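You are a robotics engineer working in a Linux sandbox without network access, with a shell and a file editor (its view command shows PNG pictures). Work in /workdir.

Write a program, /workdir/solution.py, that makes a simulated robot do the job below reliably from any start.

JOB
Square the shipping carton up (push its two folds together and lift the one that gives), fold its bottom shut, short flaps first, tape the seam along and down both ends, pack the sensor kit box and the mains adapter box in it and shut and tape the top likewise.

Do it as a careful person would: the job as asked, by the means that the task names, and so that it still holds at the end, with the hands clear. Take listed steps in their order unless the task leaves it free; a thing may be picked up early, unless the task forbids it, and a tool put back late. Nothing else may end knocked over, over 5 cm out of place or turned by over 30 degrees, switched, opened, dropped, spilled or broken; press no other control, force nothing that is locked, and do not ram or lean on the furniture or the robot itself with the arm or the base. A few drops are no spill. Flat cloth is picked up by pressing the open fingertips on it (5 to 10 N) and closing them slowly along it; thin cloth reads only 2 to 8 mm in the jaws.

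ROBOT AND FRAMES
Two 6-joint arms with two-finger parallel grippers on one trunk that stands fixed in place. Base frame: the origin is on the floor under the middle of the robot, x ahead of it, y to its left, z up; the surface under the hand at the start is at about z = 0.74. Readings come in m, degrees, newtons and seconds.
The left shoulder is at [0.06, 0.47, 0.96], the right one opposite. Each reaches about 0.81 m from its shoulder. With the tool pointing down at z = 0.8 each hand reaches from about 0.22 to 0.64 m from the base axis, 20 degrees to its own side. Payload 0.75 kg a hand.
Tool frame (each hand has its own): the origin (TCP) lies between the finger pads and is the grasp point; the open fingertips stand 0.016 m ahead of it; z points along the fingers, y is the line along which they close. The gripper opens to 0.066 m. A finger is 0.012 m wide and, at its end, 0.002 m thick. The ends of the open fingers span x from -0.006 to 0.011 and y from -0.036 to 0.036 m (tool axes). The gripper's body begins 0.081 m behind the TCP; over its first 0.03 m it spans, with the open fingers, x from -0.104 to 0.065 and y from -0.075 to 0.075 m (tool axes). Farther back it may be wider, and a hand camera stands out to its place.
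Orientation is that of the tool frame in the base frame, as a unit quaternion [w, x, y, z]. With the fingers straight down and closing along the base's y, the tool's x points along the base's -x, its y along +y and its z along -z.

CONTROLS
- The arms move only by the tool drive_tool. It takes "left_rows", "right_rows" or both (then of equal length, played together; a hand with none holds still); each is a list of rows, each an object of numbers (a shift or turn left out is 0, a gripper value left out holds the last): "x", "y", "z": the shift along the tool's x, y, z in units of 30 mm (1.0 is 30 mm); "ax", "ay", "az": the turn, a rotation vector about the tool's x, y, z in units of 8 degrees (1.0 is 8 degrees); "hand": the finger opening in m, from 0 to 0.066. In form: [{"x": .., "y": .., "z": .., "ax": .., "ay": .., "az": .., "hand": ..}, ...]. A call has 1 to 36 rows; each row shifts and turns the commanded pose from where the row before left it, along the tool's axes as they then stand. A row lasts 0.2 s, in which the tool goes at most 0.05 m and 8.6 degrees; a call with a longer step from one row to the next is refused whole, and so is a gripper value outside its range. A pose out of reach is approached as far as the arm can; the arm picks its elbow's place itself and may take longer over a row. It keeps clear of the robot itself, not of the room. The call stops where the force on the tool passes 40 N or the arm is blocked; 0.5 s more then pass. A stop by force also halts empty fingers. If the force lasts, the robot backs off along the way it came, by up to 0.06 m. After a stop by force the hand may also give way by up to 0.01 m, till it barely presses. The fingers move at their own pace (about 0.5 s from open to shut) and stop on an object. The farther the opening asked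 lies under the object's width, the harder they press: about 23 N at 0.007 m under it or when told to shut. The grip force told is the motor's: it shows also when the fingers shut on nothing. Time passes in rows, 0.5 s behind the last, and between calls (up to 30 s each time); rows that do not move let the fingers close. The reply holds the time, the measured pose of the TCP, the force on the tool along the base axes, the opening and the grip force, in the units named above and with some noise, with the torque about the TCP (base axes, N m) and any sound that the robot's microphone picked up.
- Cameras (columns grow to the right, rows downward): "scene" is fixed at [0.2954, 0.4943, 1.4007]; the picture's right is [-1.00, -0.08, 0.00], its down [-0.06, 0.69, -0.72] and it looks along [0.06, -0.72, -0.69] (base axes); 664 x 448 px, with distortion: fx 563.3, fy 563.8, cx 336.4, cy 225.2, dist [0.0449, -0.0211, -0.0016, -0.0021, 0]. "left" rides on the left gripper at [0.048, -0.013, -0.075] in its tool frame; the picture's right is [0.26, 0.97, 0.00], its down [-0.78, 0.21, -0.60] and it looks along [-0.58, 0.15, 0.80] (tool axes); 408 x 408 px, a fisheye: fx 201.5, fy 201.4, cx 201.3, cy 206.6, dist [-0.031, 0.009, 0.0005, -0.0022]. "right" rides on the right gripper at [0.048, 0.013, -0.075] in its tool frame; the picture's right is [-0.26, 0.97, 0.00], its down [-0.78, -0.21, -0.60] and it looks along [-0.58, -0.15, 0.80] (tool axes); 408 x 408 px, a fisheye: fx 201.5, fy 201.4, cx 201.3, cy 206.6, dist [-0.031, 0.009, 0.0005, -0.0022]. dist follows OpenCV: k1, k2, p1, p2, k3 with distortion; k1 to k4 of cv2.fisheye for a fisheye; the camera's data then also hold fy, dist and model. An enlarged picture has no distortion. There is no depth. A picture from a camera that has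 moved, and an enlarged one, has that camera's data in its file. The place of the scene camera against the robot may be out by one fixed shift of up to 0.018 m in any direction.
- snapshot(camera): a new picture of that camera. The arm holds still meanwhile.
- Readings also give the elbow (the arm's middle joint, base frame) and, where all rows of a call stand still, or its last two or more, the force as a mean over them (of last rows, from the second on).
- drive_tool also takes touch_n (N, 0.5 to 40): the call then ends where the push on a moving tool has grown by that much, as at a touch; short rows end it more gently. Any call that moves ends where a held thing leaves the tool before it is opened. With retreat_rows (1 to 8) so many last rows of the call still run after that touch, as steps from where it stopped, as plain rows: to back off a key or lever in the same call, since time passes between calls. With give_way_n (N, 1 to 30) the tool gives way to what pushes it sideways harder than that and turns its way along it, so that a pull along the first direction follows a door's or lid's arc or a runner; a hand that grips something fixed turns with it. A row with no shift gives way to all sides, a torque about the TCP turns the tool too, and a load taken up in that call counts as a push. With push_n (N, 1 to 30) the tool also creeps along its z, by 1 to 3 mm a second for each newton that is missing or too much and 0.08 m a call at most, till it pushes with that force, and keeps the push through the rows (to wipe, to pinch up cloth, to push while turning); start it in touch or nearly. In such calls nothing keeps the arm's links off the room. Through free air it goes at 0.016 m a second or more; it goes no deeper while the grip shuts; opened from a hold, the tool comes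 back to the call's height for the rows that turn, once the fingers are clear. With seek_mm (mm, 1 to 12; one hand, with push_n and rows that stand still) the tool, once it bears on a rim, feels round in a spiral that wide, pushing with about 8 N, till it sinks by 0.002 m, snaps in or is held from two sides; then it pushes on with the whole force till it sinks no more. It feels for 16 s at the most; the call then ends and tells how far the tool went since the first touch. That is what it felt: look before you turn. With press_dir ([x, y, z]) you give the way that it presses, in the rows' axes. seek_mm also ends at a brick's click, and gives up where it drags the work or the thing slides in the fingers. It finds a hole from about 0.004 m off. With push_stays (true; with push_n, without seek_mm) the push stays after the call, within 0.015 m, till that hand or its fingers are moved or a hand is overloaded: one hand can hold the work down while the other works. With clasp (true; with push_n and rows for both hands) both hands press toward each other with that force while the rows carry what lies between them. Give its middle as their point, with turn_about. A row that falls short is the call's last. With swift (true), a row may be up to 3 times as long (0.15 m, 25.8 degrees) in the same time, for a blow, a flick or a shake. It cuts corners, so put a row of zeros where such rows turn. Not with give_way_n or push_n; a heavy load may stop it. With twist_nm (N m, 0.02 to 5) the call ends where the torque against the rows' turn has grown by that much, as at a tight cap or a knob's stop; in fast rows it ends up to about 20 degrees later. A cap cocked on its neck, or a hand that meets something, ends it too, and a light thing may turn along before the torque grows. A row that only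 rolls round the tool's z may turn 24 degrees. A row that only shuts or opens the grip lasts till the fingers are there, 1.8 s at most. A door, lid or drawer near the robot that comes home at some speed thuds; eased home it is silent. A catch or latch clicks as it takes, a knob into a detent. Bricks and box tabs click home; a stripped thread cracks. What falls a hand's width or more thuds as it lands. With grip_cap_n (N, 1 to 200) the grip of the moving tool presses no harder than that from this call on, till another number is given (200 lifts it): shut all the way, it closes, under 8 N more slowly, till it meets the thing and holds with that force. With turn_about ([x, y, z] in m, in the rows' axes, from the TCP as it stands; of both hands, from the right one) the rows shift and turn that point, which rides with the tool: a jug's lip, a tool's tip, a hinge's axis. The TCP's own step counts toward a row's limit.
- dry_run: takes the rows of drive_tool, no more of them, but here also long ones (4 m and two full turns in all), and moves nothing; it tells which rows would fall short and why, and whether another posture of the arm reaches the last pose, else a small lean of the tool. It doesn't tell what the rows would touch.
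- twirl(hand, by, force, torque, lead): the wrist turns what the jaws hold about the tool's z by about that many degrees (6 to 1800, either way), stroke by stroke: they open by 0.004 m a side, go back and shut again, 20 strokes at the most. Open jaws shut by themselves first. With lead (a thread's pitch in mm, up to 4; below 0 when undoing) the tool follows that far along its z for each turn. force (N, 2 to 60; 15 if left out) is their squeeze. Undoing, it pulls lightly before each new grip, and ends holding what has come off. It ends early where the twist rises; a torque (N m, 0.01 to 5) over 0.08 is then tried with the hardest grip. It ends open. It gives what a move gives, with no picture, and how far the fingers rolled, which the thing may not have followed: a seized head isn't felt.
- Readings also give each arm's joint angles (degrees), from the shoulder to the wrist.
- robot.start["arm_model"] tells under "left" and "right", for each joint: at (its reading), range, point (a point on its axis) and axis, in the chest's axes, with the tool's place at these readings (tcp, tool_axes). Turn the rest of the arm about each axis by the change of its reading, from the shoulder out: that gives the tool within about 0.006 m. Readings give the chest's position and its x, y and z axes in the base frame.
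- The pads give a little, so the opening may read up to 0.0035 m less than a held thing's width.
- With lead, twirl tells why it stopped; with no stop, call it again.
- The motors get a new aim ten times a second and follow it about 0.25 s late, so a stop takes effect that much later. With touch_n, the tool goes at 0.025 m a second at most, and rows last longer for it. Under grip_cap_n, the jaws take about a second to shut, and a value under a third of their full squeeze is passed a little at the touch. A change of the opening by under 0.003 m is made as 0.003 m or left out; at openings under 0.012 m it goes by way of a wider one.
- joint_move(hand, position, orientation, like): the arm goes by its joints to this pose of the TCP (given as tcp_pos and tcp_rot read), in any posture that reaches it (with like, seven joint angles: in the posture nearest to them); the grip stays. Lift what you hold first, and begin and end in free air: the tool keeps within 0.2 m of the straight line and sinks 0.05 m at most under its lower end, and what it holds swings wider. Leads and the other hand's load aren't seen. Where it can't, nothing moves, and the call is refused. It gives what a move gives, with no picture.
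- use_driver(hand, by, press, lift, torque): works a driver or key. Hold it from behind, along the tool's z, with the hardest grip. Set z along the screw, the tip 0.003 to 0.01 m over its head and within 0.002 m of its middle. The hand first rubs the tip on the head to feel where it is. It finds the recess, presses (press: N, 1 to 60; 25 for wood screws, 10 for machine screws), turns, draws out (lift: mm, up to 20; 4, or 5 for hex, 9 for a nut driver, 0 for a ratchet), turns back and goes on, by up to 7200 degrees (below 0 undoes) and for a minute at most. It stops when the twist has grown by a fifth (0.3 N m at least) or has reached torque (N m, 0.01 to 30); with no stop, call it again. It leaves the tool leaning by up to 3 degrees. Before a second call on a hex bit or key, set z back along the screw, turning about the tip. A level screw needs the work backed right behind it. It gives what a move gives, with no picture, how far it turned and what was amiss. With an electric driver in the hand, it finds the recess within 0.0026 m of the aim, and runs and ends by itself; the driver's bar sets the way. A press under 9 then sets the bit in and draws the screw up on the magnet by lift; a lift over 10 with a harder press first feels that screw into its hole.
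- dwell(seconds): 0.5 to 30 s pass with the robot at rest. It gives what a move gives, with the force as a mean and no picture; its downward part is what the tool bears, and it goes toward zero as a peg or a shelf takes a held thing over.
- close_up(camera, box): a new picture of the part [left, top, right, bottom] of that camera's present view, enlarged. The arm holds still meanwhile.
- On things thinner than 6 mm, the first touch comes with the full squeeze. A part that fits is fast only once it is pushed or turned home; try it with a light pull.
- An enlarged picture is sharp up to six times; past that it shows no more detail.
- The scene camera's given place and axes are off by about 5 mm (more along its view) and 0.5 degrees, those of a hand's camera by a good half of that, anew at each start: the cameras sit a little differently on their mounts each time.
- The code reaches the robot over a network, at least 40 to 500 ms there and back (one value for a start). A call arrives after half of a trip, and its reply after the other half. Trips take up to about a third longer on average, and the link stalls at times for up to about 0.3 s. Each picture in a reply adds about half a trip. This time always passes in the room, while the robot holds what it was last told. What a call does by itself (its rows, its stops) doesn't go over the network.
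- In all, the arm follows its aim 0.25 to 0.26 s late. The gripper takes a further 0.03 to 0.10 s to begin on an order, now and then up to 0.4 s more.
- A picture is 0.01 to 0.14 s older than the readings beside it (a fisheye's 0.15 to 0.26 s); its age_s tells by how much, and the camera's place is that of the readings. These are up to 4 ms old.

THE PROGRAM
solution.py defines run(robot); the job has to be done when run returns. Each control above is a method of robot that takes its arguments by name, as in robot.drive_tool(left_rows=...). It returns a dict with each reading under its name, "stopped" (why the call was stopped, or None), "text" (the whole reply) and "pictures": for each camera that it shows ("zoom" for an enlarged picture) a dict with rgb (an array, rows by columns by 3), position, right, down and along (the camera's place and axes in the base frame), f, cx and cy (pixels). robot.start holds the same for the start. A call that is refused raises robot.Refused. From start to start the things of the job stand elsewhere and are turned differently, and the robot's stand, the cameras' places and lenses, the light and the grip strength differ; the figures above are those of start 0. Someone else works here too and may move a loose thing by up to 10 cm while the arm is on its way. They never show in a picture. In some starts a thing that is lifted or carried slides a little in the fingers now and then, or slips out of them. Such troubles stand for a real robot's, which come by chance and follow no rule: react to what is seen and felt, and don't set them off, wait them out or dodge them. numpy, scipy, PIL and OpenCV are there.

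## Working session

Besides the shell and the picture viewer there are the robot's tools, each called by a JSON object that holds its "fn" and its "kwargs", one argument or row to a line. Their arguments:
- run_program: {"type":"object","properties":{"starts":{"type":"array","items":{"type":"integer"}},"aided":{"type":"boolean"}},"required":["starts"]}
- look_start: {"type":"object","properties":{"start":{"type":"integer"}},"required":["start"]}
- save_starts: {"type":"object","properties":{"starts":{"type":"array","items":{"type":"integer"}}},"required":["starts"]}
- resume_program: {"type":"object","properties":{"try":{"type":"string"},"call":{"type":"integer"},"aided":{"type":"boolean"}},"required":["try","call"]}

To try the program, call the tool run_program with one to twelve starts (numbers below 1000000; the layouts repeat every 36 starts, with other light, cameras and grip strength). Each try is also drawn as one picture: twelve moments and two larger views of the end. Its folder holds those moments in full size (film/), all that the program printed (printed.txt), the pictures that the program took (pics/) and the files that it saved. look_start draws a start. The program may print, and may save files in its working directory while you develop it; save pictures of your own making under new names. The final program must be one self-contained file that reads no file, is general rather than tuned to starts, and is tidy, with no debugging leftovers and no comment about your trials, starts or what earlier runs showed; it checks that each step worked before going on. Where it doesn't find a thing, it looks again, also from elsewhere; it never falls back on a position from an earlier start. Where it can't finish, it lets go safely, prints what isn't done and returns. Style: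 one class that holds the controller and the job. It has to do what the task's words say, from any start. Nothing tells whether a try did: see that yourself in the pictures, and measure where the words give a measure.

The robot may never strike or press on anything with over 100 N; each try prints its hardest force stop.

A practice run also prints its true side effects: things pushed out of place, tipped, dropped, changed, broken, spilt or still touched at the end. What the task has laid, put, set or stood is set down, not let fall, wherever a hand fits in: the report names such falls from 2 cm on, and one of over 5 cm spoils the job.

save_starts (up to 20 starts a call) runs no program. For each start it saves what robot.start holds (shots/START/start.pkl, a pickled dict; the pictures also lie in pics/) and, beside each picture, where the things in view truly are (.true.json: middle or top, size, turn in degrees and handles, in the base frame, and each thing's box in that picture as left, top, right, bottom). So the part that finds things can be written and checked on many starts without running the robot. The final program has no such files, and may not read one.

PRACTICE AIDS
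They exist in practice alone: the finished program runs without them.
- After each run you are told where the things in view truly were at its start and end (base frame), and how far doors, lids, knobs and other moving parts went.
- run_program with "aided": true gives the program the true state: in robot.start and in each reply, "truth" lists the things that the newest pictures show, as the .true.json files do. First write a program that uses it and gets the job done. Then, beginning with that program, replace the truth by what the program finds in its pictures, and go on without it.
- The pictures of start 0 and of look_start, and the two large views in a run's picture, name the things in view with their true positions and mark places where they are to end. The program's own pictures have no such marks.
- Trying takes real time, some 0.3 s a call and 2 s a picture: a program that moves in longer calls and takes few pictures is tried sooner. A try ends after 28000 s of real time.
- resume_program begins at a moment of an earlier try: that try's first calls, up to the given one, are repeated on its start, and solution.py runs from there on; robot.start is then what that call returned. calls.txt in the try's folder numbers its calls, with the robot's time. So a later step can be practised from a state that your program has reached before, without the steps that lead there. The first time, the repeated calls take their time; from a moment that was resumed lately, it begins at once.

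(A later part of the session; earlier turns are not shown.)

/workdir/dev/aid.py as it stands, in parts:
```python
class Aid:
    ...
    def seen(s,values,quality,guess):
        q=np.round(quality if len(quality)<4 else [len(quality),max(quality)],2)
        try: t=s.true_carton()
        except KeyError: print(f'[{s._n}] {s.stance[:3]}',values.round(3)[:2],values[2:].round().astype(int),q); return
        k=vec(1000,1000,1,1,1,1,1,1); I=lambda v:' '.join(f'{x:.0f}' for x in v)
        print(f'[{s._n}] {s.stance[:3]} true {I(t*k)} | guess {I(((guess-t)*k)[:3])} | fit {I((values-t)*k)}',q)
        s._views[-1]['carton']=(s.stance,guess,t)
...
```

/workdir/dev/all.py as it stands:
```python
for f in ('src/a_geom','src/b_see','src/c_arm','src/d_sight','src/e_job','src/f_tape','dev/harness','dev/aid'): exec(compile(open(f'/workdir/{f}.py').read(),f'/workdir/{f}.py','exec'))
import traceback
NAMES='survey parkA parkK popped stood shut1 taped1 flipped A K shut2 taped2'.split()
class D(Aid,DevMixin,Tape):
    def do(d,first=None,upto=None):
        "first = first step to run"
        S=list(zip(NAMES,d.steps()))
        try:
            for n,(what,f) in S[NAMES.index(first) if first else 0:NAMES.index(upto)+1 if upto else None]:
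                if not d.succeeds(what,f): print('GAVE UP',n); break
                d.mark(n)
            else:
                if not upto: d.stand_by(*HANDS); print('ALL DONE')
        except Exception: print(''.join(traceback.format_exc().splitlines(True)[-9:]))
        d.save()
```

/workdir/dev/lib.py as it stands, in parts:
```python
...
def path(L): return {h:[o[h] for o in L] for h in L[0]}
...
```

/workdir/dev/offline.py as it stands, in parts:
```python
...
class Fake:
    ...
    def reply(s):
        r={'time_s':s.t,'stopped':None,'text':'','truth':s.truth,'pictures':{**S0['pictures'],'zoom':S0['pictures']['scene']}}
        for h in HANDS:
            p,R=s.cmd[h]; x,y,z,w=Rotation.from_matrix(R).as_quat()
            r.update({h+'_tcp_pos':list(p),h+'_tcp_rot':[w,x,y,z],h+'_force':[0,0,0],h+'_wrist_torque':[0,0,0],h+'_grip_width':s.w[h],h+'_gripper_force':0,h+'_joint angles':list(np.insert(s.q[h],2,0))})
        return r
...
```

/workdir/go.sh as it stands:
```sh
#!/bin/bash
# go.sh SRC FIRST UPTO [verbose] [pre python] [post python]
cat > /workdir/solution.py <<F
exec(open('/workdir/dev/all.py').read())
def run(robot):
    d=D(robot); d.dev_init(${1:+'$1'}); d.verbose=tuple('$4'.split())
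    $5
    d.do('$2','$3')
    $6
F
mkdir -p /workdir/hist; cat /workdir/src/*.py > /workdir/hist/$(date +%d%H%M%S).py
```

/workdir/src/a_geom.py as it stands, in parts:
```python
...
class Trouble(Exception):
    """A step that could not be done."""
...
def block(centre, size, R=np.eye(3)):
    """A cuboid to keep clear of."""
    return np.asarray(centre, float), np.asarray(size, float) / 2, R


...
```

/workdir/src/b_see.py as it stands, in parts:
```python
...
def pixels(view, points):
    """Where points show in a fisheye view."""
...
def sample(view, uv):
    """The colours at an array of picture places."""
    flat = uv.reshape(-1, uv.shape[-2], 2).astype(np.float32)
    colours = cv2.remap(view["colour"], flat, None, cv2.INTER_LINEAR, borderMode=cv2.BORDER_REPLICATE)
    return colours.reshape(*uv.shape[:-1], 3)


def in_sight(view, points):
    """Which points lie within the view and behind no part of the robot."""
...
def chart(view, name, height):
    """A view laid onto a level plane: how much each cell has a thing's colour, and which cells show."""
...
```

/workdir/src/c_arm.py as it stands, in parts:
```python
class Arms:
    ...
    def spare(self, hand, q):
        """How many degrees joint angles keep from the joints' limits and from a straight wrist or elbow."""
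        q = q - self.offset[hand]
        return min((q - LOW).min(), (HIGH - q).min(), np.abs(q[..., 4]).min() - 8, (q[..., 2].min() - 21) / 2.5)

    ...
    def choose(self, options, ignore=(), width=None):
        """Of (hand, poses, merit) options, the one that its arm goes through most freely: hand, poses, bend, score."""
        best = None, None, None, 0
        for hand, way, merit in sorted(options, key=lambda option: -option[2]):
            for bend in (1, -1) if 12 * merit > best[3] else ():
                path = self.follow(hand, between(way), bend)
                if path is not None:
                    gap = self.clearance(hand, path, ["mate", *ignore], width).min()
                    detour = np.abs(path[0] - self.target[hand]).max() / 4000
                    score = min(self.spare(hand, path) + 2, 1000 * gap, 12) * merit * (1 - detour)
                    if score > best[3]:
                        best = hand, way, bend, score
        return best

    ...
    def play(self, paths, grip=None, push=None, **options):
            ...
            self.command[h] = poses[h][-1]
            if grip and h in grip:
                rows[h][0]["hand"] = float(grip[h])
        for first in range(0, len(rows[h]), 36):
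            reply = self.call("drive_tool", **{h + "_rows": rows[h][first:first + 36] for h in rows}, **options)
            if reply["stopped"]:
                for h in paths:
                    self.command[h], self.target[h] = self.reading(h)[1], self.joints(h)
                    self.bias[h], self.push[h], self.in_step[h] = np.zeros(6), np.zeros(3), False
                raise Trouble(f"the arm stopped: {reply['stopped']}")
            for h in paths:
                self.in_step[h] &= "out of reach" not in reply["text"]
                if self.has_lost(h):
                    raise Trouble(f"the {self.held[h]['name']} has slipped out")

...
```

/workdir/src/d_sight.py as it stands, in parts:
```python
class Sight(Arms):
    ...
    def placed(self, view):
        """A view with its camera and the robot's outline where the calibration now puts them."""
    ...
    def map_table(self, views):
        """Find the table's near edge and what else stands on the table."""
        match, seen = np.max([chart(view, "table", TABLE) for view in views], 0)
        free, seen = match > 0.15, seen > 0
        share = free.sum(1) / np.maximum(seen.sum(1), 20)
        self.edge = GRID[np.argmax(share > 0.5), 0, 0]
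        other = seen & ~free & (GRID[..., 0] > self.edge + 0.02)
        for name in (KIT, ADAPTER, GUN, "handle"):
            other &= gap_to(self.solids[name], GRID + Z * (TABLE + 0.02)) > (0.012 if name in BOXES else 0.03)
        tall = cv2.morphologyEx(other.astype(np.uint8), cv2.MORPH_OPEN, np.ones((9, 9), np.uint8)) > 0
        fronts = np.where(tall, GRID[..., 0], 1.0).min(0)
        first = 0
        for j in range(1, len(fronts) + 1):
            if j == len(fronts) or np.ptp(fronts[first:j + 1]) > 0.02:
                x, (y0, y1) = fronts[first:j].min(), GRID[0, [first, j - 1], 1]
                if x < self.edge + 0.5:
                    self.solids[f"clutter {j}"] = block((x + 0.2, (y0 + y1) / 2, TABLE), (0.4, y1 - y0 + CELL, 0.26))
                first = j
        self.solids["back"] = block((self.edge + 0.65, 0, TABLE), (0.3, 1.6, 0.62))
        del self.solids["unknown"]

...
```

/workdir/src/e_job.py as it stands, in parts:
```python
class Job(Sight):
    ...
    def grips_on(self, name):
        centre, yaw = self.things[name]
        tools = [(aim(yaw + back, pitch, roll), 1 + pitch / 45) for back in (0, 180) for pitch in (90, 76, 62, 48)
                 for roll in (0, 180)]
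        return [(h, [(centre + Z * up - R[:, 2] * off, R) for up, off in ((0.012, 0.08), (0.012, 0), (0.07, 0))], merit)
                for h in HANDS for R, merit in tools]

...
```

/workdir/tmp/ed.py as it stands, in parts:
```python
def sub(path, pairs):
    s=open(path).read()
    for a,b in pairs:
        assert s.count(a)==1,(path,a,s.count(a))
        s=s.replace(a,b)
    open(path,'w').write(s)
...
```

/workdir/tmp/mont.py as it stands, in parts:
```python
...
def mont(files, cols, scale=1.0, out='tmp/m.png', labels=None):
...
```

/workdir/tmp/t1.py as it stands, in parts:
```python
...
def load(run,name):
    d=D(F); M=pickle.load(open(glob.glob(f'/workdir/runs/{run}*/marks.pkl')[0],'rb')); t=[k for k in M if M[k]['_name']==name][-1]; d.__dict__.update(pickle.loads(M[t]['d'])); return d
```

```bash
cd /workdir && cat src/f_tape.py; cat tmp/ed.py
```

```text
class Tape(Job):
    # ---- taping

    def gun_choice(self, centre, yaw):
        G = turn(2, yaw)
        options = [("right", [(centre + G @ GRASP + Z * up, turn(2, skew) @ G @ GUN_TOOL) for up in (0.07, 0, 0.1)],
                    0.9 ** abs(skew)) for skew in (0, 3, -3, 6, -6, 9, -9)]
        return self.choose(options, [GUN, "handle", "table", "load"], 0.06)

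    def hold_gun(self, offset, axes):
        self.gun_in_hand = offset, axes
        self.hold("right", GUN, offset, axes, GUN_BALLS)
        self.working_point["right"] = offset + axes @ ROLLER

    def see_gun_in_hand(self):
        """Measure how the gun sits in the fingers."""
        view = dict(self.look("right"), slopes=np.zeros((6, 12)))
        (p, R), (offset, axes) = self.pose("right"), self.gun_in_hand

        def held(v):
            spin = axes @ rotation(np.radians(v[3:]))
            return offset + axes @ (v[:3] + GRASP) - spin @ GRASP, spin

        values, quality = self.locate([view], lambda v: gun_shape(p + R @ held(v)[0], R @ held(v)[1]),
                                      np.zeros(6), (0.006, 0.001, 0.004, 1.5, 6, 1.5))
        if 'DRAW' in globals(): print('   in hand', values * (1000, 1000, 1000, 1, 1, 1), round(quality, 2))
        if quality > 0.5:
            self.hold_gun(*held(values))

    def take_gun(self):
        for _ in range(4):
            self.approach(self.gun_choice(*self.things[GUN]), grip=0.06)
            if self.recheck(GUN, [self.look("right")]) < 0.02:
                break
        self.note("pick " + GUN)
        hand, way = self.gun_choice(*self.things[GUN])[:2]
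        require(hand, "the tape gun lies out of reach")
        self.go(0.015, right=blend(way[0], way[1], 0.6))
        self.settle("right")
        self.go(0.01, right=way[1])
        self.settle("right")
        self.grip(right=0)
        if abs(self.opening("right") - 0.0215) > 0.004:
            self.release("right", 0.06)
            raise Trouble("the grip on the tape gun missed")
        self.hold_gun(-GUN_TOOL.T @ GRASP, GUN_TOOL.T)
        self.gun_home = self.gun_home or self.things[GUN]
        del self.solids[GUN], self.solids["handle"]
        self.go(0.015, right=way[2])

    def return_gun(self):
        """Lay the gun back. Its head droops in the fingers, and is turned level again as it meets the table."""
        centre, yaw = self.gun_home
        hand, way, bend, score = self.gun_choice(centre, yaw)
        self.approach((hand, way and way[::-1], bend, score))
        self.note("gun over")
        self.go(0.008, right=way[1], push={"right": -2 * Z})
        self.release("right", 0.06)
        self.note_place(GUN, (*centre[:2], yaw))
        self.gun_home = None
        self.go(0.015, right=way[0], push={"right": np.zeros(3)})

    def roller_at(self, along, up, lean):
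        """The right hand's pose with the roller's axle at a place over the seam and the handle leaning ahead."""
        t, w = self.carton[1].T[:2]
        offset, axes = self.gun_in_hand
        tool = rotation(w * np.radians(lean)) @ np.column_stack([-Z, -t, w]) @ axes.T
        return self.spot(along, 0, up) - tool @ (offset + axes @ ROLLER), tool

    def holding_choice(self):
        """A way for the left hand to press both long flaps down, then to move aside and hold the carton by its rim."""
        yaw = self.place[2] + 180
        ways = [[tips_at(self.spot(along, across, HIGH_HINGE + SKIN + up), aim(yaw + swing, pitch))
                 for along, across, up, swing, pitch in ((0.01, 0, 0.08, 0, first), (0.01, 0, 0.04, 0, first), (0.01, 0, 0, 0, first),
                                                         (0.01, 0, 0.03, 0, first), (0.07, -0.03, 0.048, 0, first),
                                                         (0.055, -0.052, 0.033, -48, 45), (0.055, -0.052, 0, -48, 45),
                                                         (0.055, -0.06, 0.05, -48, 45))] for first in (50, 57, 44)]
        return self.on_carton("left", ways, 0.06, [1, 0.9, 0.8])

    def taping_choice(self):
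        return self.on_carton("right", [[self.roller_at(*stage[:3]) for stage in TAPE_ON + TAPE_OFF + TAPE_CLEAR]], 0.02)

    def taping_place(self):
        """The place and turn of the carton at which both arms can best tape it."""
        start, best = self.place.copy(), (0, None)
        sagged = GUN_TOOL.T @ turn(1, 10)
        self.gun_in_hand = -sagged @ GRASP, sagged
        for yaw, y, x in product((127, 122, 132), (-0.155, -0.135, -0.175), self.station() + vec(0, 0.025, -0.025)):
            self.place_carton(self.stance, x, y, yaw)
            score = min(self.taping_choice()[3], self.holding_choice()[3], 8)
            if score > best[0]:
                score = min(score, *(choice[3] for choice in self.carry_choices(start, self.place, 0.01)))
                if 'DRAW' in globals(): print('   station', self.place, round(score, 1))
                best = max(best, (score, (x, y, yaw)), key=lambda option: option[0])
            if best[0] >= 8:
                break
        self.place_carton(self.stance, *start)
        if best[1] is None:
            raise Trouble("no room to tape the carton")
        return best[1]

    def roll(self, stages):
        """Take the roller through its stages. While the tape hangs on the carton, only a lost gun ends this."""
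        t, bend = self.carton[1][:, 0], np.sign(self.target["right"][4])
        for along, up, lean, ahead, upward in stages:
            for change in (0, -2, 2, -4, 4, -7, 7):
                try:
                    self.go(0.006, right=self.roller_at(along, up, lean + change), push={"right": ahead * t + upward * Z})
                    break
                except Trouble:
                    require(not self.has_lost("right"), "the tape gun has slipped out")
                    if self.inverse("right", self.roller_at(along, up, lean + change), bend) is not None:
                        break
            self.note(f"roll {along} {up} {lean} {change}")

    def lay_strip(self):
        """Lay one strip up the right end, along the seam and down the left end; tells whether it is in one piece."""
        self.approach(self.taping_choice(), exactly=False)
        hold = self.approach(self.holding_choice(), grip=0.06)["left"]
        self.go(0.01, left=hold[1])
        self.go(0.008, left=hold[2], push={"left": -10 * Z})
        self.place_carton(self.stance, *self.place, near=90, far=90)
        self.note("held")
        self.see_gun_in_hand()
        self.roll(TAPE_ON[:1])
        self.settle("right")
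        self.roll(TAPE_ON[1:4])
        self.heard = ""
        self.roll(TAPE_ON[4:])
        self.go(0.015, left=hold[3], push={"left": np.zeros(3)})
        self.go(0.015, {"left": 0}, left=hold[4:6])
        self.go(0.008, left=hold[6], push={"left": -11 * Z})
        self.roll(TAPE_OFF)
        self.mark('laid')
        return "snap" not in self.heard

    def cut(self):
        """Lean the gun back onto its blade and draw it away; the roll is heard if the tape still hangs on."""
        for more in (0, 3, 6):
            self.roll([(along, up, lean - more, *push) for along, up, lean, *push in TAPE_CUT])
            self.heard = ""
            self.roll(TAPE_CLEAR[:1])
            if "rip" not in self.heard.rpartition("snap")[2]:
                break
        self.roll(TAPE_CLEAR[1:])
        self.shift(0.015, left=Z * 0.05)

    def shows_tape(self, views):
        """Whether the tape's colour lies on both long flaps all along the seam, and down both ends."""
        seam = [(along, HIGH_HINGE + SKIN, across) for along in np.linspace(-0.09, 0.09, 5) for across in (-0.008, 0.008)]
        ends = [(side * (LONG + SKIN), up, 0) for side in (-1, 1) for up in (0.035, 0.02)]
        points = np.array([[self.spot(along, across, up) for across in (on, -0.05, 0.05)] for along, up, on in seam + ends])
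        amber = [tints(view, points)[..., 2] @ (1, -0.5, -0.5) * in_sight(view, points[:, 0]) for view in views]
        if 'DRAW' in globals(): print('   tape', np.max(amber, 0).round(2))
        return np.max(amber, 0).min() > 0.12

    def tape(self):
        self.carry(self.taping_place())
        self.mark('carried')
        self.take_gun()
        whole = self.lay_strip()
        self.cut()
        self.return_gun()
        views = self.see_carton()
        require(whole, "the tape was cut short")
        require(min(self.flaps["near"], self.flaps["far"]) > 68 and self.shows_tape(views), "the tape doesn't lie right")
        self.place_carton(self.stance, *self.place, near=90, far=90)

    # ---- the job

    def recover(self):
        """After a mishap, get both hands free and empty, and see how things stand."""
        lost = {h: thing["name"] for h, thing in self.held.items() if self.has_lost(h)}
        for hand in lost:
            self.release(hand)
        self.back_off()
        for hand, thing in list(self.held.items()):
            if thing["name"] == GUN:
                self.return_gun()
            else:
                self.put_on_deck(hand)
        for name in lost.values():
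            self.find(name)
        if self.stance in ("inverted", "upright"):
            self.see_carton()

    def succeeds(self, what, step):
        for attempt in range(5):
            try:
                if attempt:
                    self.recover()
                step()
                return True
            except Trouble as trouble:
                print(f"Could not {what}: {trouble}.")
                self.note("trouble")
        with suppress(Trouble):
            self.recover()
        return False

    def steps(self):
        return [("look over the table", self.survey),
                (f"set the {ADAPTER} aside", partial(self.park, ADAPTER)),
                (f"set the {KIT} aside", partial(self.park, KIT)),
                ("square the carton up", self.square_up),
                ("stand it on its top", self.stand_up),
                ("fold its bottom shut", self.shut),
                ("tape its bottom", self.tape),
                ("turn it over", self.turn_over),
                (f"pack the {ADAPTER}", partial(self.pack, ADAPTER)),
                (f"pack the {KIT}", partial(self.pack, KIT)),
                ("fold its top shut", self.shut),
                ("tape its top", self.tape)]

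    def work(self):
        steps = self.steps()
        while steps and self.succeeds(*steps[0]):
            self.mark(steps[0][0])
            del steps[0]
        for hand in HANDS:
            with suppress(Trouble):
                self.stand_by(hand)
        print("Not done: " + "; ".join(what for what, _ in steps) + "." if steps else "The carton is packed and taped.")
def sub(path, pairs):
    s=open(path).read()
    for a,b in pairs:
        assert s.count(a)==1,(path,a,s.count(a))
        s=s.replace(a,b)
    open(path,'w').write(s)
def swap(path,start,end,new):
    s=open(path).read(); a=s.index(start); b=s.index(end,a) if end else len(s)
    open(path,'w').write(s[:a]+new+s[b:])
A,B,C,S,J,T=['src/'+n+'.py' for n in ('a_geom','b_see','c_arm','d_sight','e_job','f_tape')]
```

```bash
cd /workdir && ./go.sh "" "" "" "" && cat solution.py
```

```text
exec(open('/workdir/dev/all.py').read())
def run(robot):
    d=D(robot); d.dev_init(); d.verbose=tuple(''.split())
    
    d.do('','')
    
```

{"fn": "run_program", "kwargs": {
  "starts": [9],
  "aided": true
}}

```text
start 9: the program ran to its end; ended at 180 s after 102 calls; force stops 5, the hardest at 40 N; side effects: pk adapter is still touched; picture: runs/086_start9/film.png
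truly, at the start (base frame, m): sensor kit box middle [0.631, 0.087, 0.76], turned 86.0 degrees; shipping carton inside top [0.406, -0.058, 0.818], turned -90.0 degrees; mains adapter box middle [0.5, 0.184, 0.76], turned 149.0 degrees; shipping carton back bottom flap middle [0.36, -0.208, 0.751], turned to 0.0 degrees (shut 90.0, open 0.0); shipping carton left bottom flap middle [0.366, -0.028, 0.748], turned to 0.0 degrees (shut 90.0, open 0.0); shipping carton front bottom flap middle [0.361, -0.058, 0.742], turned to 0.0 degrees (shut 90.0, open 0.0); blue patch lead middle [0.363, 0.322, 0.743]; shipping carton right bottom flap middle [0.364, -0.238, 0.744], turned to -0.0 degrees (shut 90.0, open 0.0); shipping carton back wall middle [0.449, -0.209, 0.751], turned to 178.0 degrees (shut 90.0, open 0.0); shipping carton left wall middle [0.45, -0.029, 0.748], turned to 2.0 degrees (shut 90.0, open 0.0); blue patch plug middle [0.472, 0.298, 0.746], turned -90.0 degrees; shipping carton right wall middle [0.449, -0.239, 0.744], turned to 2.0 degrees (shut 90.0, open 0.0); blue patch plug middle [0.472, 0.346, 0.746], turned -90.0 degrees; shipping carton left top flap middle [0.535, -0.029, 0.748], turned to 0.0 degrees (shut 90.0, open 0.0); shipping carton back top flap middle [0.538, -0.209, 0.751], turned to 0.0 degrees (shut 90.0, open 0.0); shipping carton front top flap middle [0.539, -0.059, 0.742], turned to 0.0 degrees (shut 90.0, open 0.0)
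truly, at the end (base frame, m): shipping carton middle [0.423, -0.07, 0.742], turned -78.0 degrees; sensor kit box middle [0.561, 0.081, 0.76], turned 87.0 degrees; shipping carton inside top [0.379, -0.079, 0.818], turned -78.0 degrees; mains adapter box middle [0.103, 0.079, 0.853], turned 120.0 degrees; blue patch plug middle [0.472, 0.298, 0.746], turned -90.0 degrees; shipping carton left top flap middle [0.499, -0.022, 0.748], turned to 0.0 degrees (shut 90.0, open 0.0); shipping carton front top flap middle [0.509, -0.05, 0.742], turned to 0.0 degrees (shut 90.0, open 0.0); blue patch plug middle [0.472, 0.346, 0.746], turned -90.0 degrees; shipping carton left wall middle [0.416, -0.04, 0.748], turned to 2.0 degrees (shut 90.0, open 0.0); carton leaflet middle [0.808, -0.044, 0.873], turned -84.0 degrees; black patch plug middle [0.472, 0.402, 0.746], turned -90.0 degrees; blue patch lead middle [0.363, 0.322, 0.743]; black patch plug middle [0.472, 0.45, 0.746], turned -90.0 degrees; shipping carton right bottom flap middle [0.378, -0.264, 0.744], turned to -0.0 degrees (shut 90.0, open 0.0); shipping carton back bottom flap middle [0.368, -0.235, 0.751], turned to 0.0 degrees (shut 90.0, open 0.0); shipping carton left bottom flap middle [0.333, -0.058, 0.748], turned to 0.0 degrees (shut 90.0, open 0.0)
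truly, parts that move: shipping carton back bottom flap turns from 90 (shut) to 0 (open) degrees: 0 at the start, 0 to 0 on the way, 0 at the end; shipping carton left bottom flap turns from 90 (shut) to 0 (open) degrees: 0 at the start, 0 to 0 on the way, 0 at the end; shipping carton front bottom flap turns from 90 (shut) to 0 (open) degrees: 0 at the start, 0 to 0 on the way, 0 at the end; shipping carton right bottom flap turns from 90 (shut) to 0 (open) degrees: -0 at the start, -0 to -0 on the way, -0 at the end; shipping carton back wall turns from 90 (shut) to 0 (open) degrees: 178 at the start, 178 to 178 on the way, 178 at the end; shipping carton left wall turns from 90 (shut) to 0 (open) degrees: 2 at the start, 2 to 2 on the way, 2 at the end; shipping carton right wall turns from 90 (shut) to 0 (open) degrees: 2 at the start, 2 to 2 on the way, 2 at the end; shipping carton left top flap turns from 90 (shut) to 0 (open) degrees: 0 at the start, 0 to 0 on the way, 0 at the end
force on the tool passed its limit at 40 N (the readings are from after the stop); the commanded pose is now the measured one
Could not set the sensor kit box aside: the arm stopped: stopped in row 4 (left hand): the force on the tool passed its limit at 40 N (the readings are from after the stop); the commanded pose is now the measured one.
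   at call 55 111.9 ['park', 'pick', 'go', 'play']
   recheck sensor kit box [ 0.559   0.0855 87.0129] 0.9
   sensor err [-2.  4.] 0.0
  !![66] stopped in row 4 (left hand): the force on the tool passed its limit at 40 N (the readings are from after the stop); the commanded pose is now the measured one
Could not set the sensor kit box aside: the arm stopped: stopped in row 4 (left hand): the force on the tool passed its limit at 40 N (the readings are from after the stop); the commanded pose is now the measured one.
   at call 66 127.5 ['park', 'pick', 'go', 'play']
   recheck sensor kit box [ 0.5589  0.0855 87.007 ] 0.8
   sensor err [-2.  5.] 0.0
  !![77] stopped in row 4 (left hand): the force on the tool passed its limit at 40 N (the readings are from after the stop); the commanded pose is now the measured one
Could not set the sensor kit box aside: the arm stopped: stopped in row 4 (left hand): the force on the tool passed its limit at 40 N (the readings are from after the stop); the commanded pose is now the measured one.
   at call 77 143.9 ['park', 'pick', 'go', 'play']
   recheck sensor kit box [ 0.5589  0.0856 86.9859] 0.92
   sensor err [-2.  5.] -0.0
  !![88] stopped in row 4 (left hand): the force on the tool passed its limit at 40 N (the readings are from after the stop); the commanded pose is now the measured one
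Could not set the sensor kit box aside: the arm stopped: stopped in row 4 (left hand): the force on the tool passed its limit at 40 N (the readings are from after the stop); the commanded pose is now the measured one.
   at call 88 159.7 ['park', 'pick', 'go', 'play']
   recheck sensor kit box [ 0.5589  0.0854 87.1031] 0.88
   sensor err [-2.  4.] 0.1
  !![99] stopped in row 3 (left hand): the force on the tool passed its limit at 40 N (the readings are from after the stop); the commanded pose is now the measured one
Could not set the sensor kit box aside: the arm stopped: stopped in row 3 (left hand): the force on the tool passed its limit at 40 N (the readings are from after the stop); the commanded pose is now the measured one.
   at call 99 175.4 ['park', 'pick', 'go', 'play']
GAVE UP parkK
```

```bash
cd /workdir && head -30 runs/086_start9/printed.txt | cut -c1-250; sed -n 40,58p runs/086_start9/calls.txt | cut -c1-300; ls runs/086_start9/pics | head -40
```

```text
== MARK survey call 22 t=43.1 real=47
   recheck mains adapter box [  0.4963   0.188  148.9719] 0.81
   mains  err [-4.  4.] -0.0
== MARK parkA call 38 t=81.3 real=83
   recheck sensor kit box [ 0.5589  0.0858 87.0669] 0.78
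   sensor err [-2.  5.] 0.1
  !![55] stopped in row 4 (left hand): the force on the tool passed its limit at 40 N (the readings are from after the stop); the commanded pose is now the measured one
Could not set the sensor kit box aside: the arm stopped: stopped in row 4 (left hand): the force on the tool passed its limit at 40 N (the readings are from after the stop); the commanded pose is now the measured one.
   at call 55 111.9 ['park', 'pick', 'go', 'play']
   recheck sensor kit box [ 0.559   0.0855 87.0129] 0.9
   sensor err [-2.  4.] 0.0
  !![66] stopped in row 4 (left hand): the force on the tool passed its limit at 40 N (the readings are from after the stop); the commanded pose is now the measured one
Could not set the sensor kit box aside: the arm stopped: stopped in row 4 (left hand): the force on the tool passed its limit at 40 N (the readings are from after the stop); the commanded pose is now the measured one.
   at call 66 127.5 ['park', 'pick', 'go', 'play']
   recheck sensor kit box [ 0.5589  0.0855 87.007 ] 0.8
   sensor err [-2.  5.] 0.0
  !![77] stopped in row 4 (left hand): the force on the tool passed its limit at 40 N (the readings are from after the stop); the commanded pose is now the measured one
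Could not set the sensor kit box aside: the arm stopped: stopped in row 4 (left hand): the force on the tool passed its limit at 40 N (the readings are from after the stop); the commanded pose is now the measured one.
   at call 77 143.9 ['park', 'pick', 'go', 'play']
   recheck sensor kit box [ 0.5589  0.0856 86.9859] 0.92
   sensor err [-2.  5.] -0.0
  !![88] stopped in row 4 (left hand): the force on the tool passed its limit at 40 N (the readings are from after the stop); the commanded pose is now the measured one
Could not set the sensor kit box aside: the arm stopped: stopped in row 4 (left hand): the force on the tool passed its limit at 40 N (the readings are from after the stop); the commanded pose is now the measured one.
   at call 88 159.7 ['park', 'pick', 'go', 'play']
   recheck sensor kit box [ 0.5589  0.0854 87.1031] 0.88
   sensor err [-2.  4.] 0.1
  !![99] stopped in row 3 (left hand): the force on the tool passed its limit at 40 N (the readings are from after the stop); the commanded pose is now the measured one
Could not set the sensor kit box aside: the arm stopped: stopped in row 3 (left hand): the force on the tool passed its limit at 40 N (the readings are from after the stop); the commanded pose is now the measured one.
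   at call 99 175.4 ['park', 'pick', 'go', 'play']
GAVE UP parkK
40 86.8 s drive_tool
41 88.2 s drive_tool
42 89.6 s drive_tool
43 90.9 s drive_tool
44 93.0 s drive_tool
45 96.2 s drive_tool
46 98.2 s drive_tool
47 100.0 s drive_tool
48 100.5 s snapshot
49 104.1 s drive_tool
50 105.6 s drive_tool
51 107.0 s drive_tool
52 108.3 s drive_tool
53 109.7 s drive_tool
54 110.1 s snapshot
55 111.9 s drive_tool
56 113.5 s drive_tool
57 115.0 s drive_tool
58 116.5 s drive_tool
000_left.json
000_left.png
000_right.json
000_right.png
000_scene.json
000_scene.png
003_right.json
003_right.png
006_right.json
006_right.png
009_left.json
009_left.png
012_left.json
012_left.png
015_right.json
015_right.png
017_right.json
017_right.png
022_left.json
022_left.png
024_left.json
024_left.png
027_left.json
027_left.png
034_left.json
034_left.png
064_left.json
064_left.png
072_left.json
072_left.png
085_left.json
085_left.png
098_left.json
098_left.png
111_left.json
111_left.png
124_left.json
124_left.png
```

View /workdir/runs/086_start9/film.png

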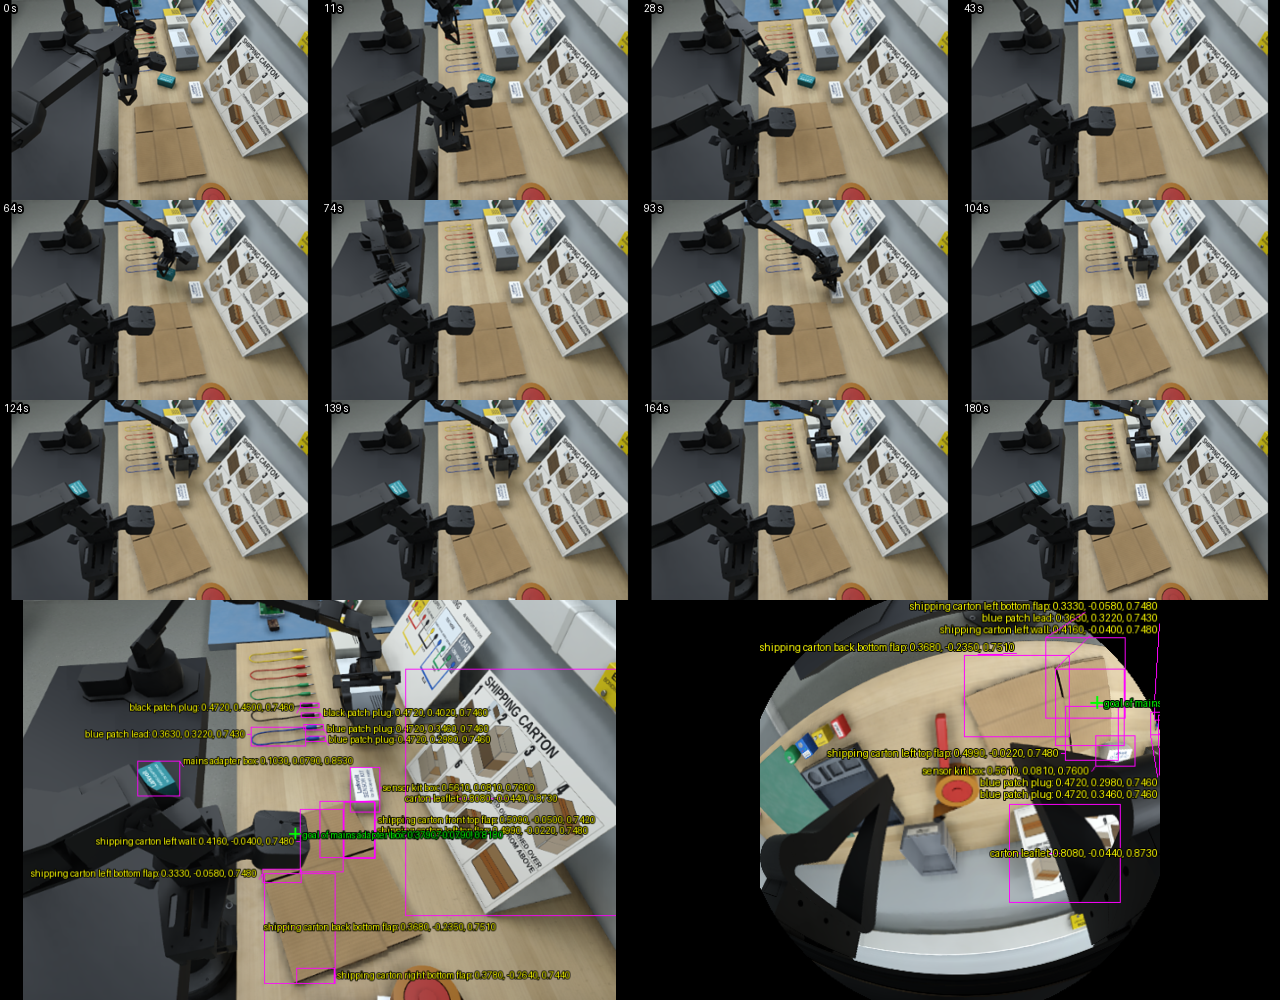

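```bash
cd /workdir && ls runs/086_start9/film; cat > tmp/q.py <<'E'
exec(open('/workdir/tmp/t1.py').read())
import pickle
V=pickle.load(open('runs/086_start9/views.pkl','rb'))
for v in V[-7:]:
    q,(p,R)=v['reading']; print(v['n'],q,p.round(3),R[:,2].round(2),R[:,0].round(2))
M=pickle.load(open('runs/086_start9/marks.pkl','rb'))
d=pickle.loads(M[max(M)]['d'])
for k,(c,h,R) in d['solids'].items(): print(k,(c-h).round(3),(c+h).round(3))
print(d['offset'],d['edge'])
E
python tmp/q.py; cat tmp/t1.py; cat tmp/mont.py
```

```text
00_0s.png
01_11s.png
02_28s.png
03_43s.png
04_64s.png
05_74s.png
06_93s.png
07_104s.png
08_124s.png
09_139s.png
10_164s.png
11_180s.png
26 [33.4 40.5 69.2 -0.3 68.8  2.2] [0.501 0.18  0.849] [ 0.03 -0.01 -1.  ] [-0.85  0.52 -0.03]
48 [ 42.   31.7  83.4  -7.8  28.2 102.5] [0.515 0.078 0.898] [ 0.49 -0.35 -0.8 ] [-0.58 -0.82  0.01]
54 [22.  51.1 62.6 46.8 58.6 86.2] [0.564 0.133 0.833] [-0.01 -0.67 -0.75] [-0.05 -0.74  0.67]
65 [21.5 51.1 62.7 46.9 58.6 86.7] [0.567 0.136 0.833] [-0.   -0.67 -0.75] [-0.03 -0.74  0.67]
76 [21.7 51.2 62.5 46.6 58.6 86.7] [0.566 0.135 0.832] [-0.   -0.66 -0.75] [-0.04 -0.75  0.66]
87 [21.4 51.1 62.6 46.9 58.5 86.5] [0.568 0.138 0.833] [ 0.   -0.67 -0.74] [-0.04 -0.74  0.67]
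98 [21.4 51.2 62.5 46.6 58.7 86.8] [0.568 0.138 0.832] [-0.   -0.67 -0.75] [-0.03 -0.75  0.67]
deck [-0.43  -0.8    0.433] [0.17  0.8   0.833]
flat carton [ 0.268 -0.256  0.74 ] [ 0.628 -0.006  0.754]
tape gun [ 0.509 -0.49   0.74 ] [ 0.681 -0.363  0.798]
handle [ 0.368 -0.428  0.749] [ 0.508 -0.398  0.789]
sensor kit box [0.575 0.063 0.74 ] [0.685 0.117 0.78 ]
clutter 33 [ 0.385 -0.802  0.61 ] [ 0.785 -0.638  0.87 ]
clutter 171 [ 0.72  -0.147  0.61 ] [1.12  0.053 0.87 ]
clutter 230 [0.62  0.303 0.61 ] [1.02  0.348 0.87 ]
clutter 237 [0.635 0.348 0.61 ] [1.035 0.383 0.87 ]
clutter 260 [0.615 0.383 0.61 ] [1.015 0.498 0.87 ]
clutter 291 [0.635 0.498 0.61 ] [1.035 0.653 0.87 ]
back [ 0.75 -0.8   0.43] [1.05 0.8  1.05]
mains adapter box [0.059 0.055 0.833] [0.141 0.105 0.873]
{'left': array([-0.5303, -0.1765, -0.0305,  0.2253,  1.9964, -0.1664]), 'right': array([ 0.0596, -0.2198, -0.175 ,  0.3114,  0.686 , -1.5785])} 0.2499999999999999
import pickle,glob
exec(open('/workdir/dev/all.py').read())
class F: start=pickle.load(open('/workdir/shots/0/start.pkl','rb'))
def load(run,name):
    d=D(F); M=pickle.load(open(glob.glob(f'/workdir/runs/{run}*/marks.pkl')[0],'rb')); t=[k for k in M if M[k]['_name']==name][-1]; d.__dict__.update(pickle.loads(M[t]['d'])); return d
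import cv2, numpy as np, sys
def mont(files, cols, scale=1.0, out='tmp/m.png', labels=None):
    ims=[]
    for i,f in enumerate(files):
        im=cv2.imread(f) if isinstance(f,str) else f.copy()
        im=cv2.resize(im,None,fx=scale,fy=scale,interpolation=cv2.INTER_AREA if scale<1 else cv2.INTER_CUBIC)
        if labels: cv2.putText(im,str(labels[i]),(5,20),0,0.6,(0,255,255),2)
        ims.append(im)
    h=max(i.shape[0] for i in ims); w=max(i.shape[1] for i in ims)
    rows=(len(ims)+cols-1)//cols
    M=np.zeros((rows*h,cols*w,3),np.uint8)
    for k,im in enumerate(ims):
        M[k//cols*h:k//cols*h+im.shape[0],k%cols*w:k%cols*w+im.shape[1]]=im
    cv2.imwrite(out,M)/workdir/tmp/q.py:7: DeprecationWarning: Pickle, copy, and deepcopy support will be removed from itertools in Python 3.14.
  d=pickle.loads(M[max(M)]['d'])
```

```bash
cd /workdir && python -c "
import cv2,sys
sys.path.insert(0,'tmp')
from mont import mont
a=cv2.imread('runs/086_start9/film/08_124s.png'); print(a.shape)
b=cv2.imread('runs/086_start9/film/10_164s.png')
c=cv2.imread('runs/086_start9/film/00_0s.png')
mont([x[0:260,250:520] for x in (c,a,b)],3,1.6)
"
```

```text
(400, 640, 3)
```

View /workdir/tmp/m.png

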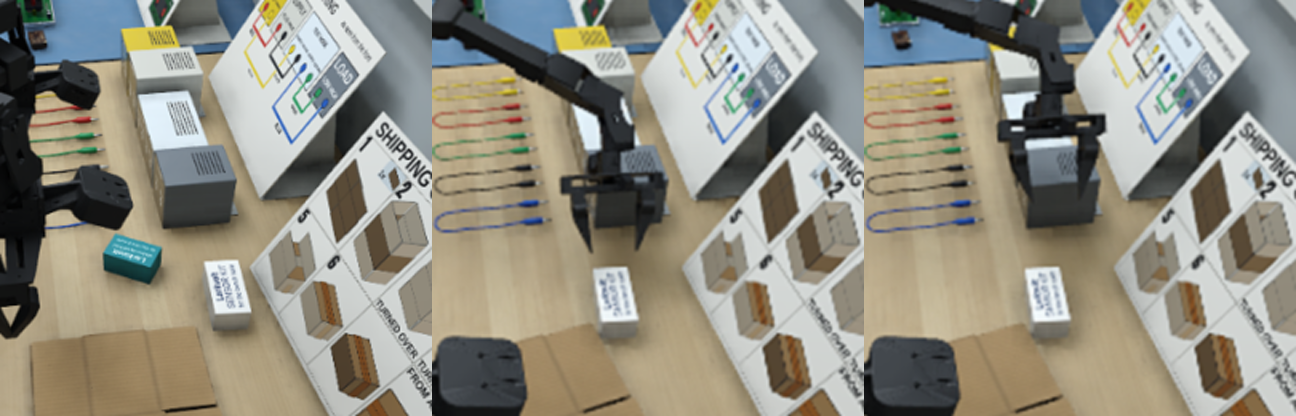

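```bash
cd /workdir && cat > tmp/q.py <<'E'
exec(open('/workdir/tmp/t1.py').read())
import pickle,sys
sys.path.insert(0,'tmp')
from mont import mont
V=pickle.load(open('runs/086_start9/views.pkl','rb'))[:9]
d=load('086','survey')
ims=[]
for v in V:
    v=d.placed(dict(v,colour=v['colour'].astype('f4')+12))
    P=GRID+Z*TABLE
    c=sample(v,pixels(v,P))-12; m,seen=chart(v,'table',TABLE)
    im=(c*seen[...,None]).clip(0,255).astype('u1')[::-1,::-1,::-1].copy()
    ims.append(im); 
    ims.append(np.dstack([(m>0.15)*255,seen*90,seen*90]).astype('u1')[::-1,::-1].copy())
mont(ims,4,1.1)
E
python -W ignore tmp/q.py
```

```text
(no output)
```

View /workdir/tmp/m.png

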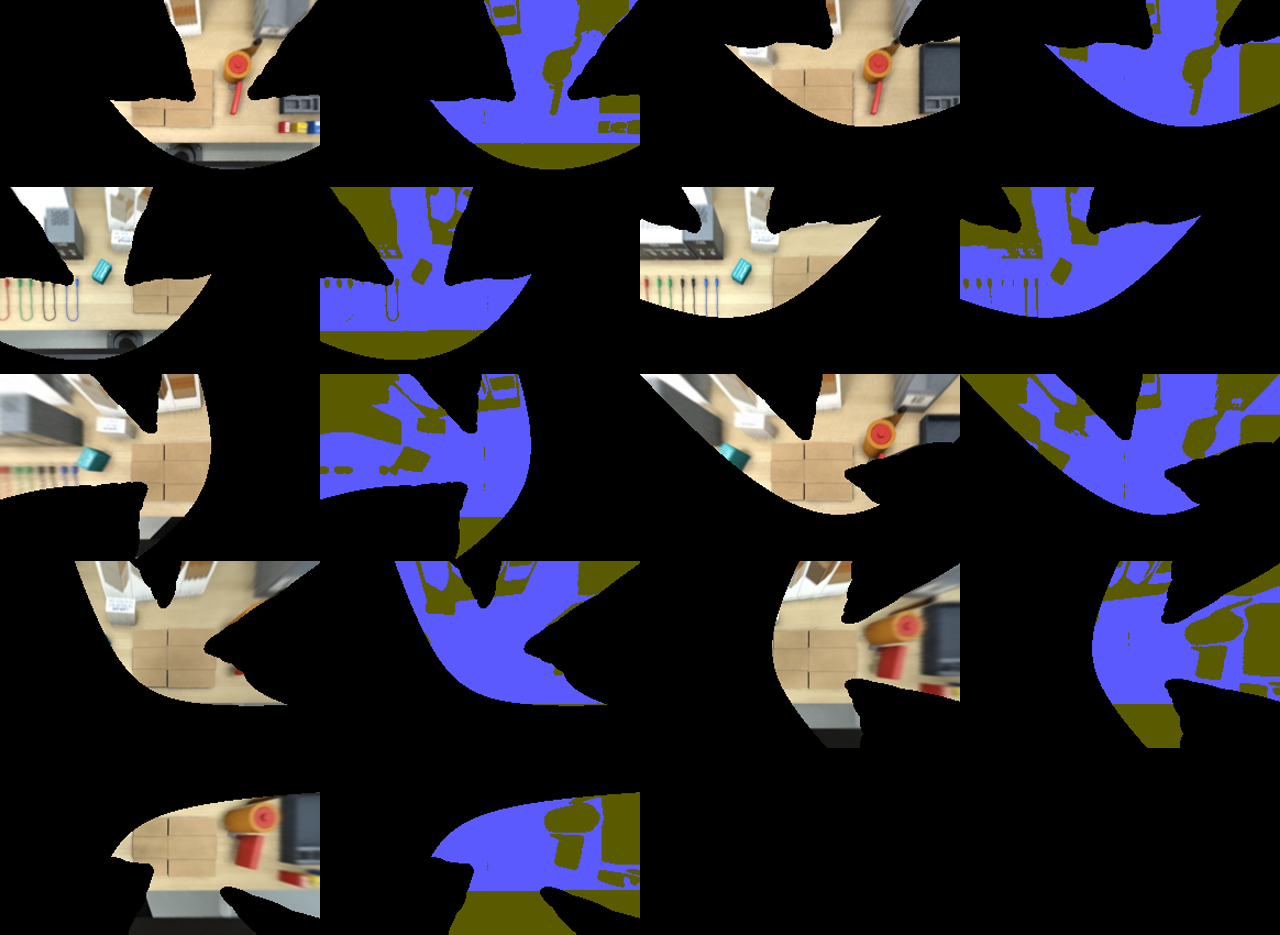

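```bash
cd /workdir && cat > tmp/q.py <<'E'
exec(open('/workdir/tmp/t1.py').read())
import pickle,sys
sys.path.insert(0,'tmp')
from mont import mont
V=pickle.load(open('runs/086_start9/views.pkl','rb'))[:9]
d=load('086','survey')
ims=[]
for v in V[2:6]:
    v=d.placed(dict(v,colour=v['colour'].astype('f4')+12))
    P=GRID+Z*TABLE
    c=sample(v,pixels(v,P))-12; m,seen=chart(v,'table',TABLE)
    im=(c*seen[...,None]).clip(0,255).astype('u1')[::-1,::-1,::-1].copy()
    ims.append(im[20:100,30:130]); 
    ims.append(np.dstack([(m>0.15)*255,m*255,seen*90]).astype('u1')[::-1,::-1].copy()[20:100,30:130])
mont(ims,4,3)
E
python -W ignore tmp/q.py
```

```text
(no output)
```

View /workdir/tmp/m.png

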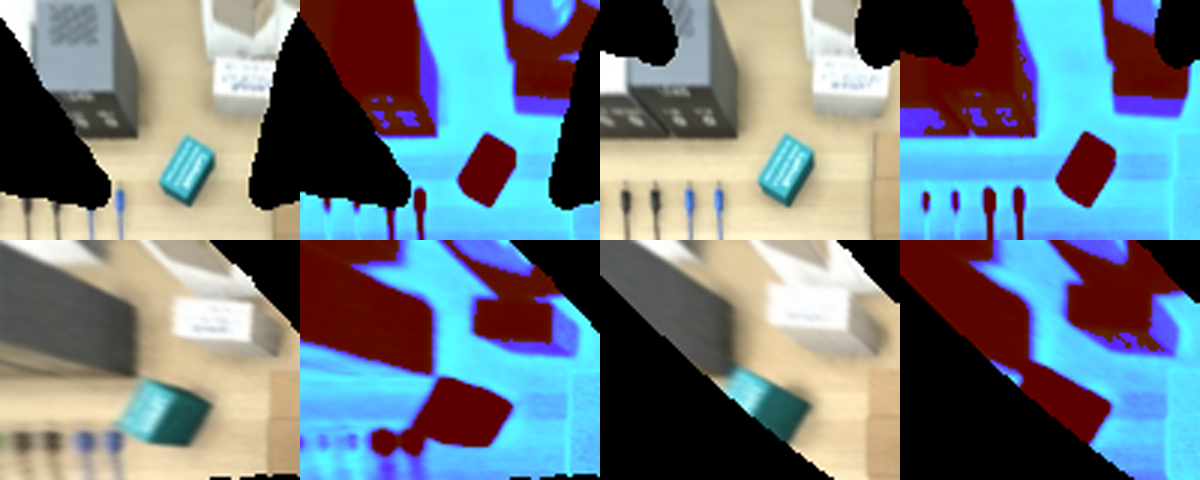

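```bash
cd /workdir && cat > tmp/e.py <<'E'
exec(open('tmp/ed.py').read())
sub(S,[("free, seen = match > 0.15, seen > 0","free, seen = match > 0.35, seen > 0"),
("block((x + 0.2, (y0 + y1) / 2, TABLE), (0.4, y1 - y0 + CELL, 0.26))","block((x + 0.2, (y0 + y1) / 2, TABLE), (0.43, y1 - y0 + 0.03, 0.26))")])
sub(C,[('''        self.heard = ""
''','''        self.bumps = {h: [] for h in HANDS}
        self.heard = ""
'''),
('''                    score = min(self.spare(hand, path) + 2, 1000 * gap, 12) * merit * (1 - detour)
''','''                    bumps = sum(np.abs(path - q).max(1).min() < 12 for q in self.bumps[hand])
                    score = min(self.spare(hand, path) + 2, 1000 * gap, 12) * merit * (1 - detour) * 0.3 ** bumps
'''),
('''                    self.bias[h], self.push[h], self.in_step[h] = np.zeros(6), np.zeros(3), False
''','''                    self.bias[h], self.push[h], self.in_step[h] = np.zeros(6), np.zeros(3), False
                    self.bumps[h].append(self.target[h])
'''),
('''raise Trouble(f"the arm stopped: {reply['stopped']}")''','''raise Trouble(reply["stopped"].partition(" (the")[0])''')])
sub(J,[("1 + pitch / 45) for back","1 + pitch / 45 - roll / 900) for back")])
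E
python tmp/e.py && cat > tmp/maps.py <<'E'
exec(open('/workdir/tmp/t1.py').read())
import pickle,sys
sys.path.insert(0,'tmp')
from mont import mont
ims=[];L=[]
for run in sys.argv[1:]:
    V=pickle.load(open(glob.glob(f'runs/{run}*/views.pkl')[0],'rb'))[:9]
    d=load(run,'survey')
    V=[d.placed(dict(v,colour=v['colour'].astype('f4')+12)) for v in V]
    d.solids={k:v for k,v in d.solids.items() if not k.startswith('clutter')}; d.solids['unknown']=0
    d.map_table(V)
    P=GRID+Z*TABLE; im=np.zeros(P.shape)
    for v in V[::-1]:
        seen=in_sight(v,P); im[seen]=(sample(v,pixels(v,P))-12)[seen]
    im=cv2.resize(im.clip(0,255).astype('u1')[::-1,::-1,::-1].copy(),None,fx=2,fy=2)
    for k,(c,h,R) in d.solids.items():
        if k.startswith('clutter'):
            f=lambda p:(int((0.65-p[1])/CELL*2),int((0.9-p[0])/CELL*2))
            cv2.rectangle(im,f(c-h),f(c+h),(0,0,255),1)
    ims.append(im); L.append(f'{run} edge {d.edge:.3f}')
mont(ims,2,1,labels=L)
E
python -W ignore tmp/maps.py 086; grep -l "MARK survey" runs/0[5-8]*/printed.txt | head -30
```

```text
runs/059_start9/printed.txt
runs/086_start9/printed.txt
```

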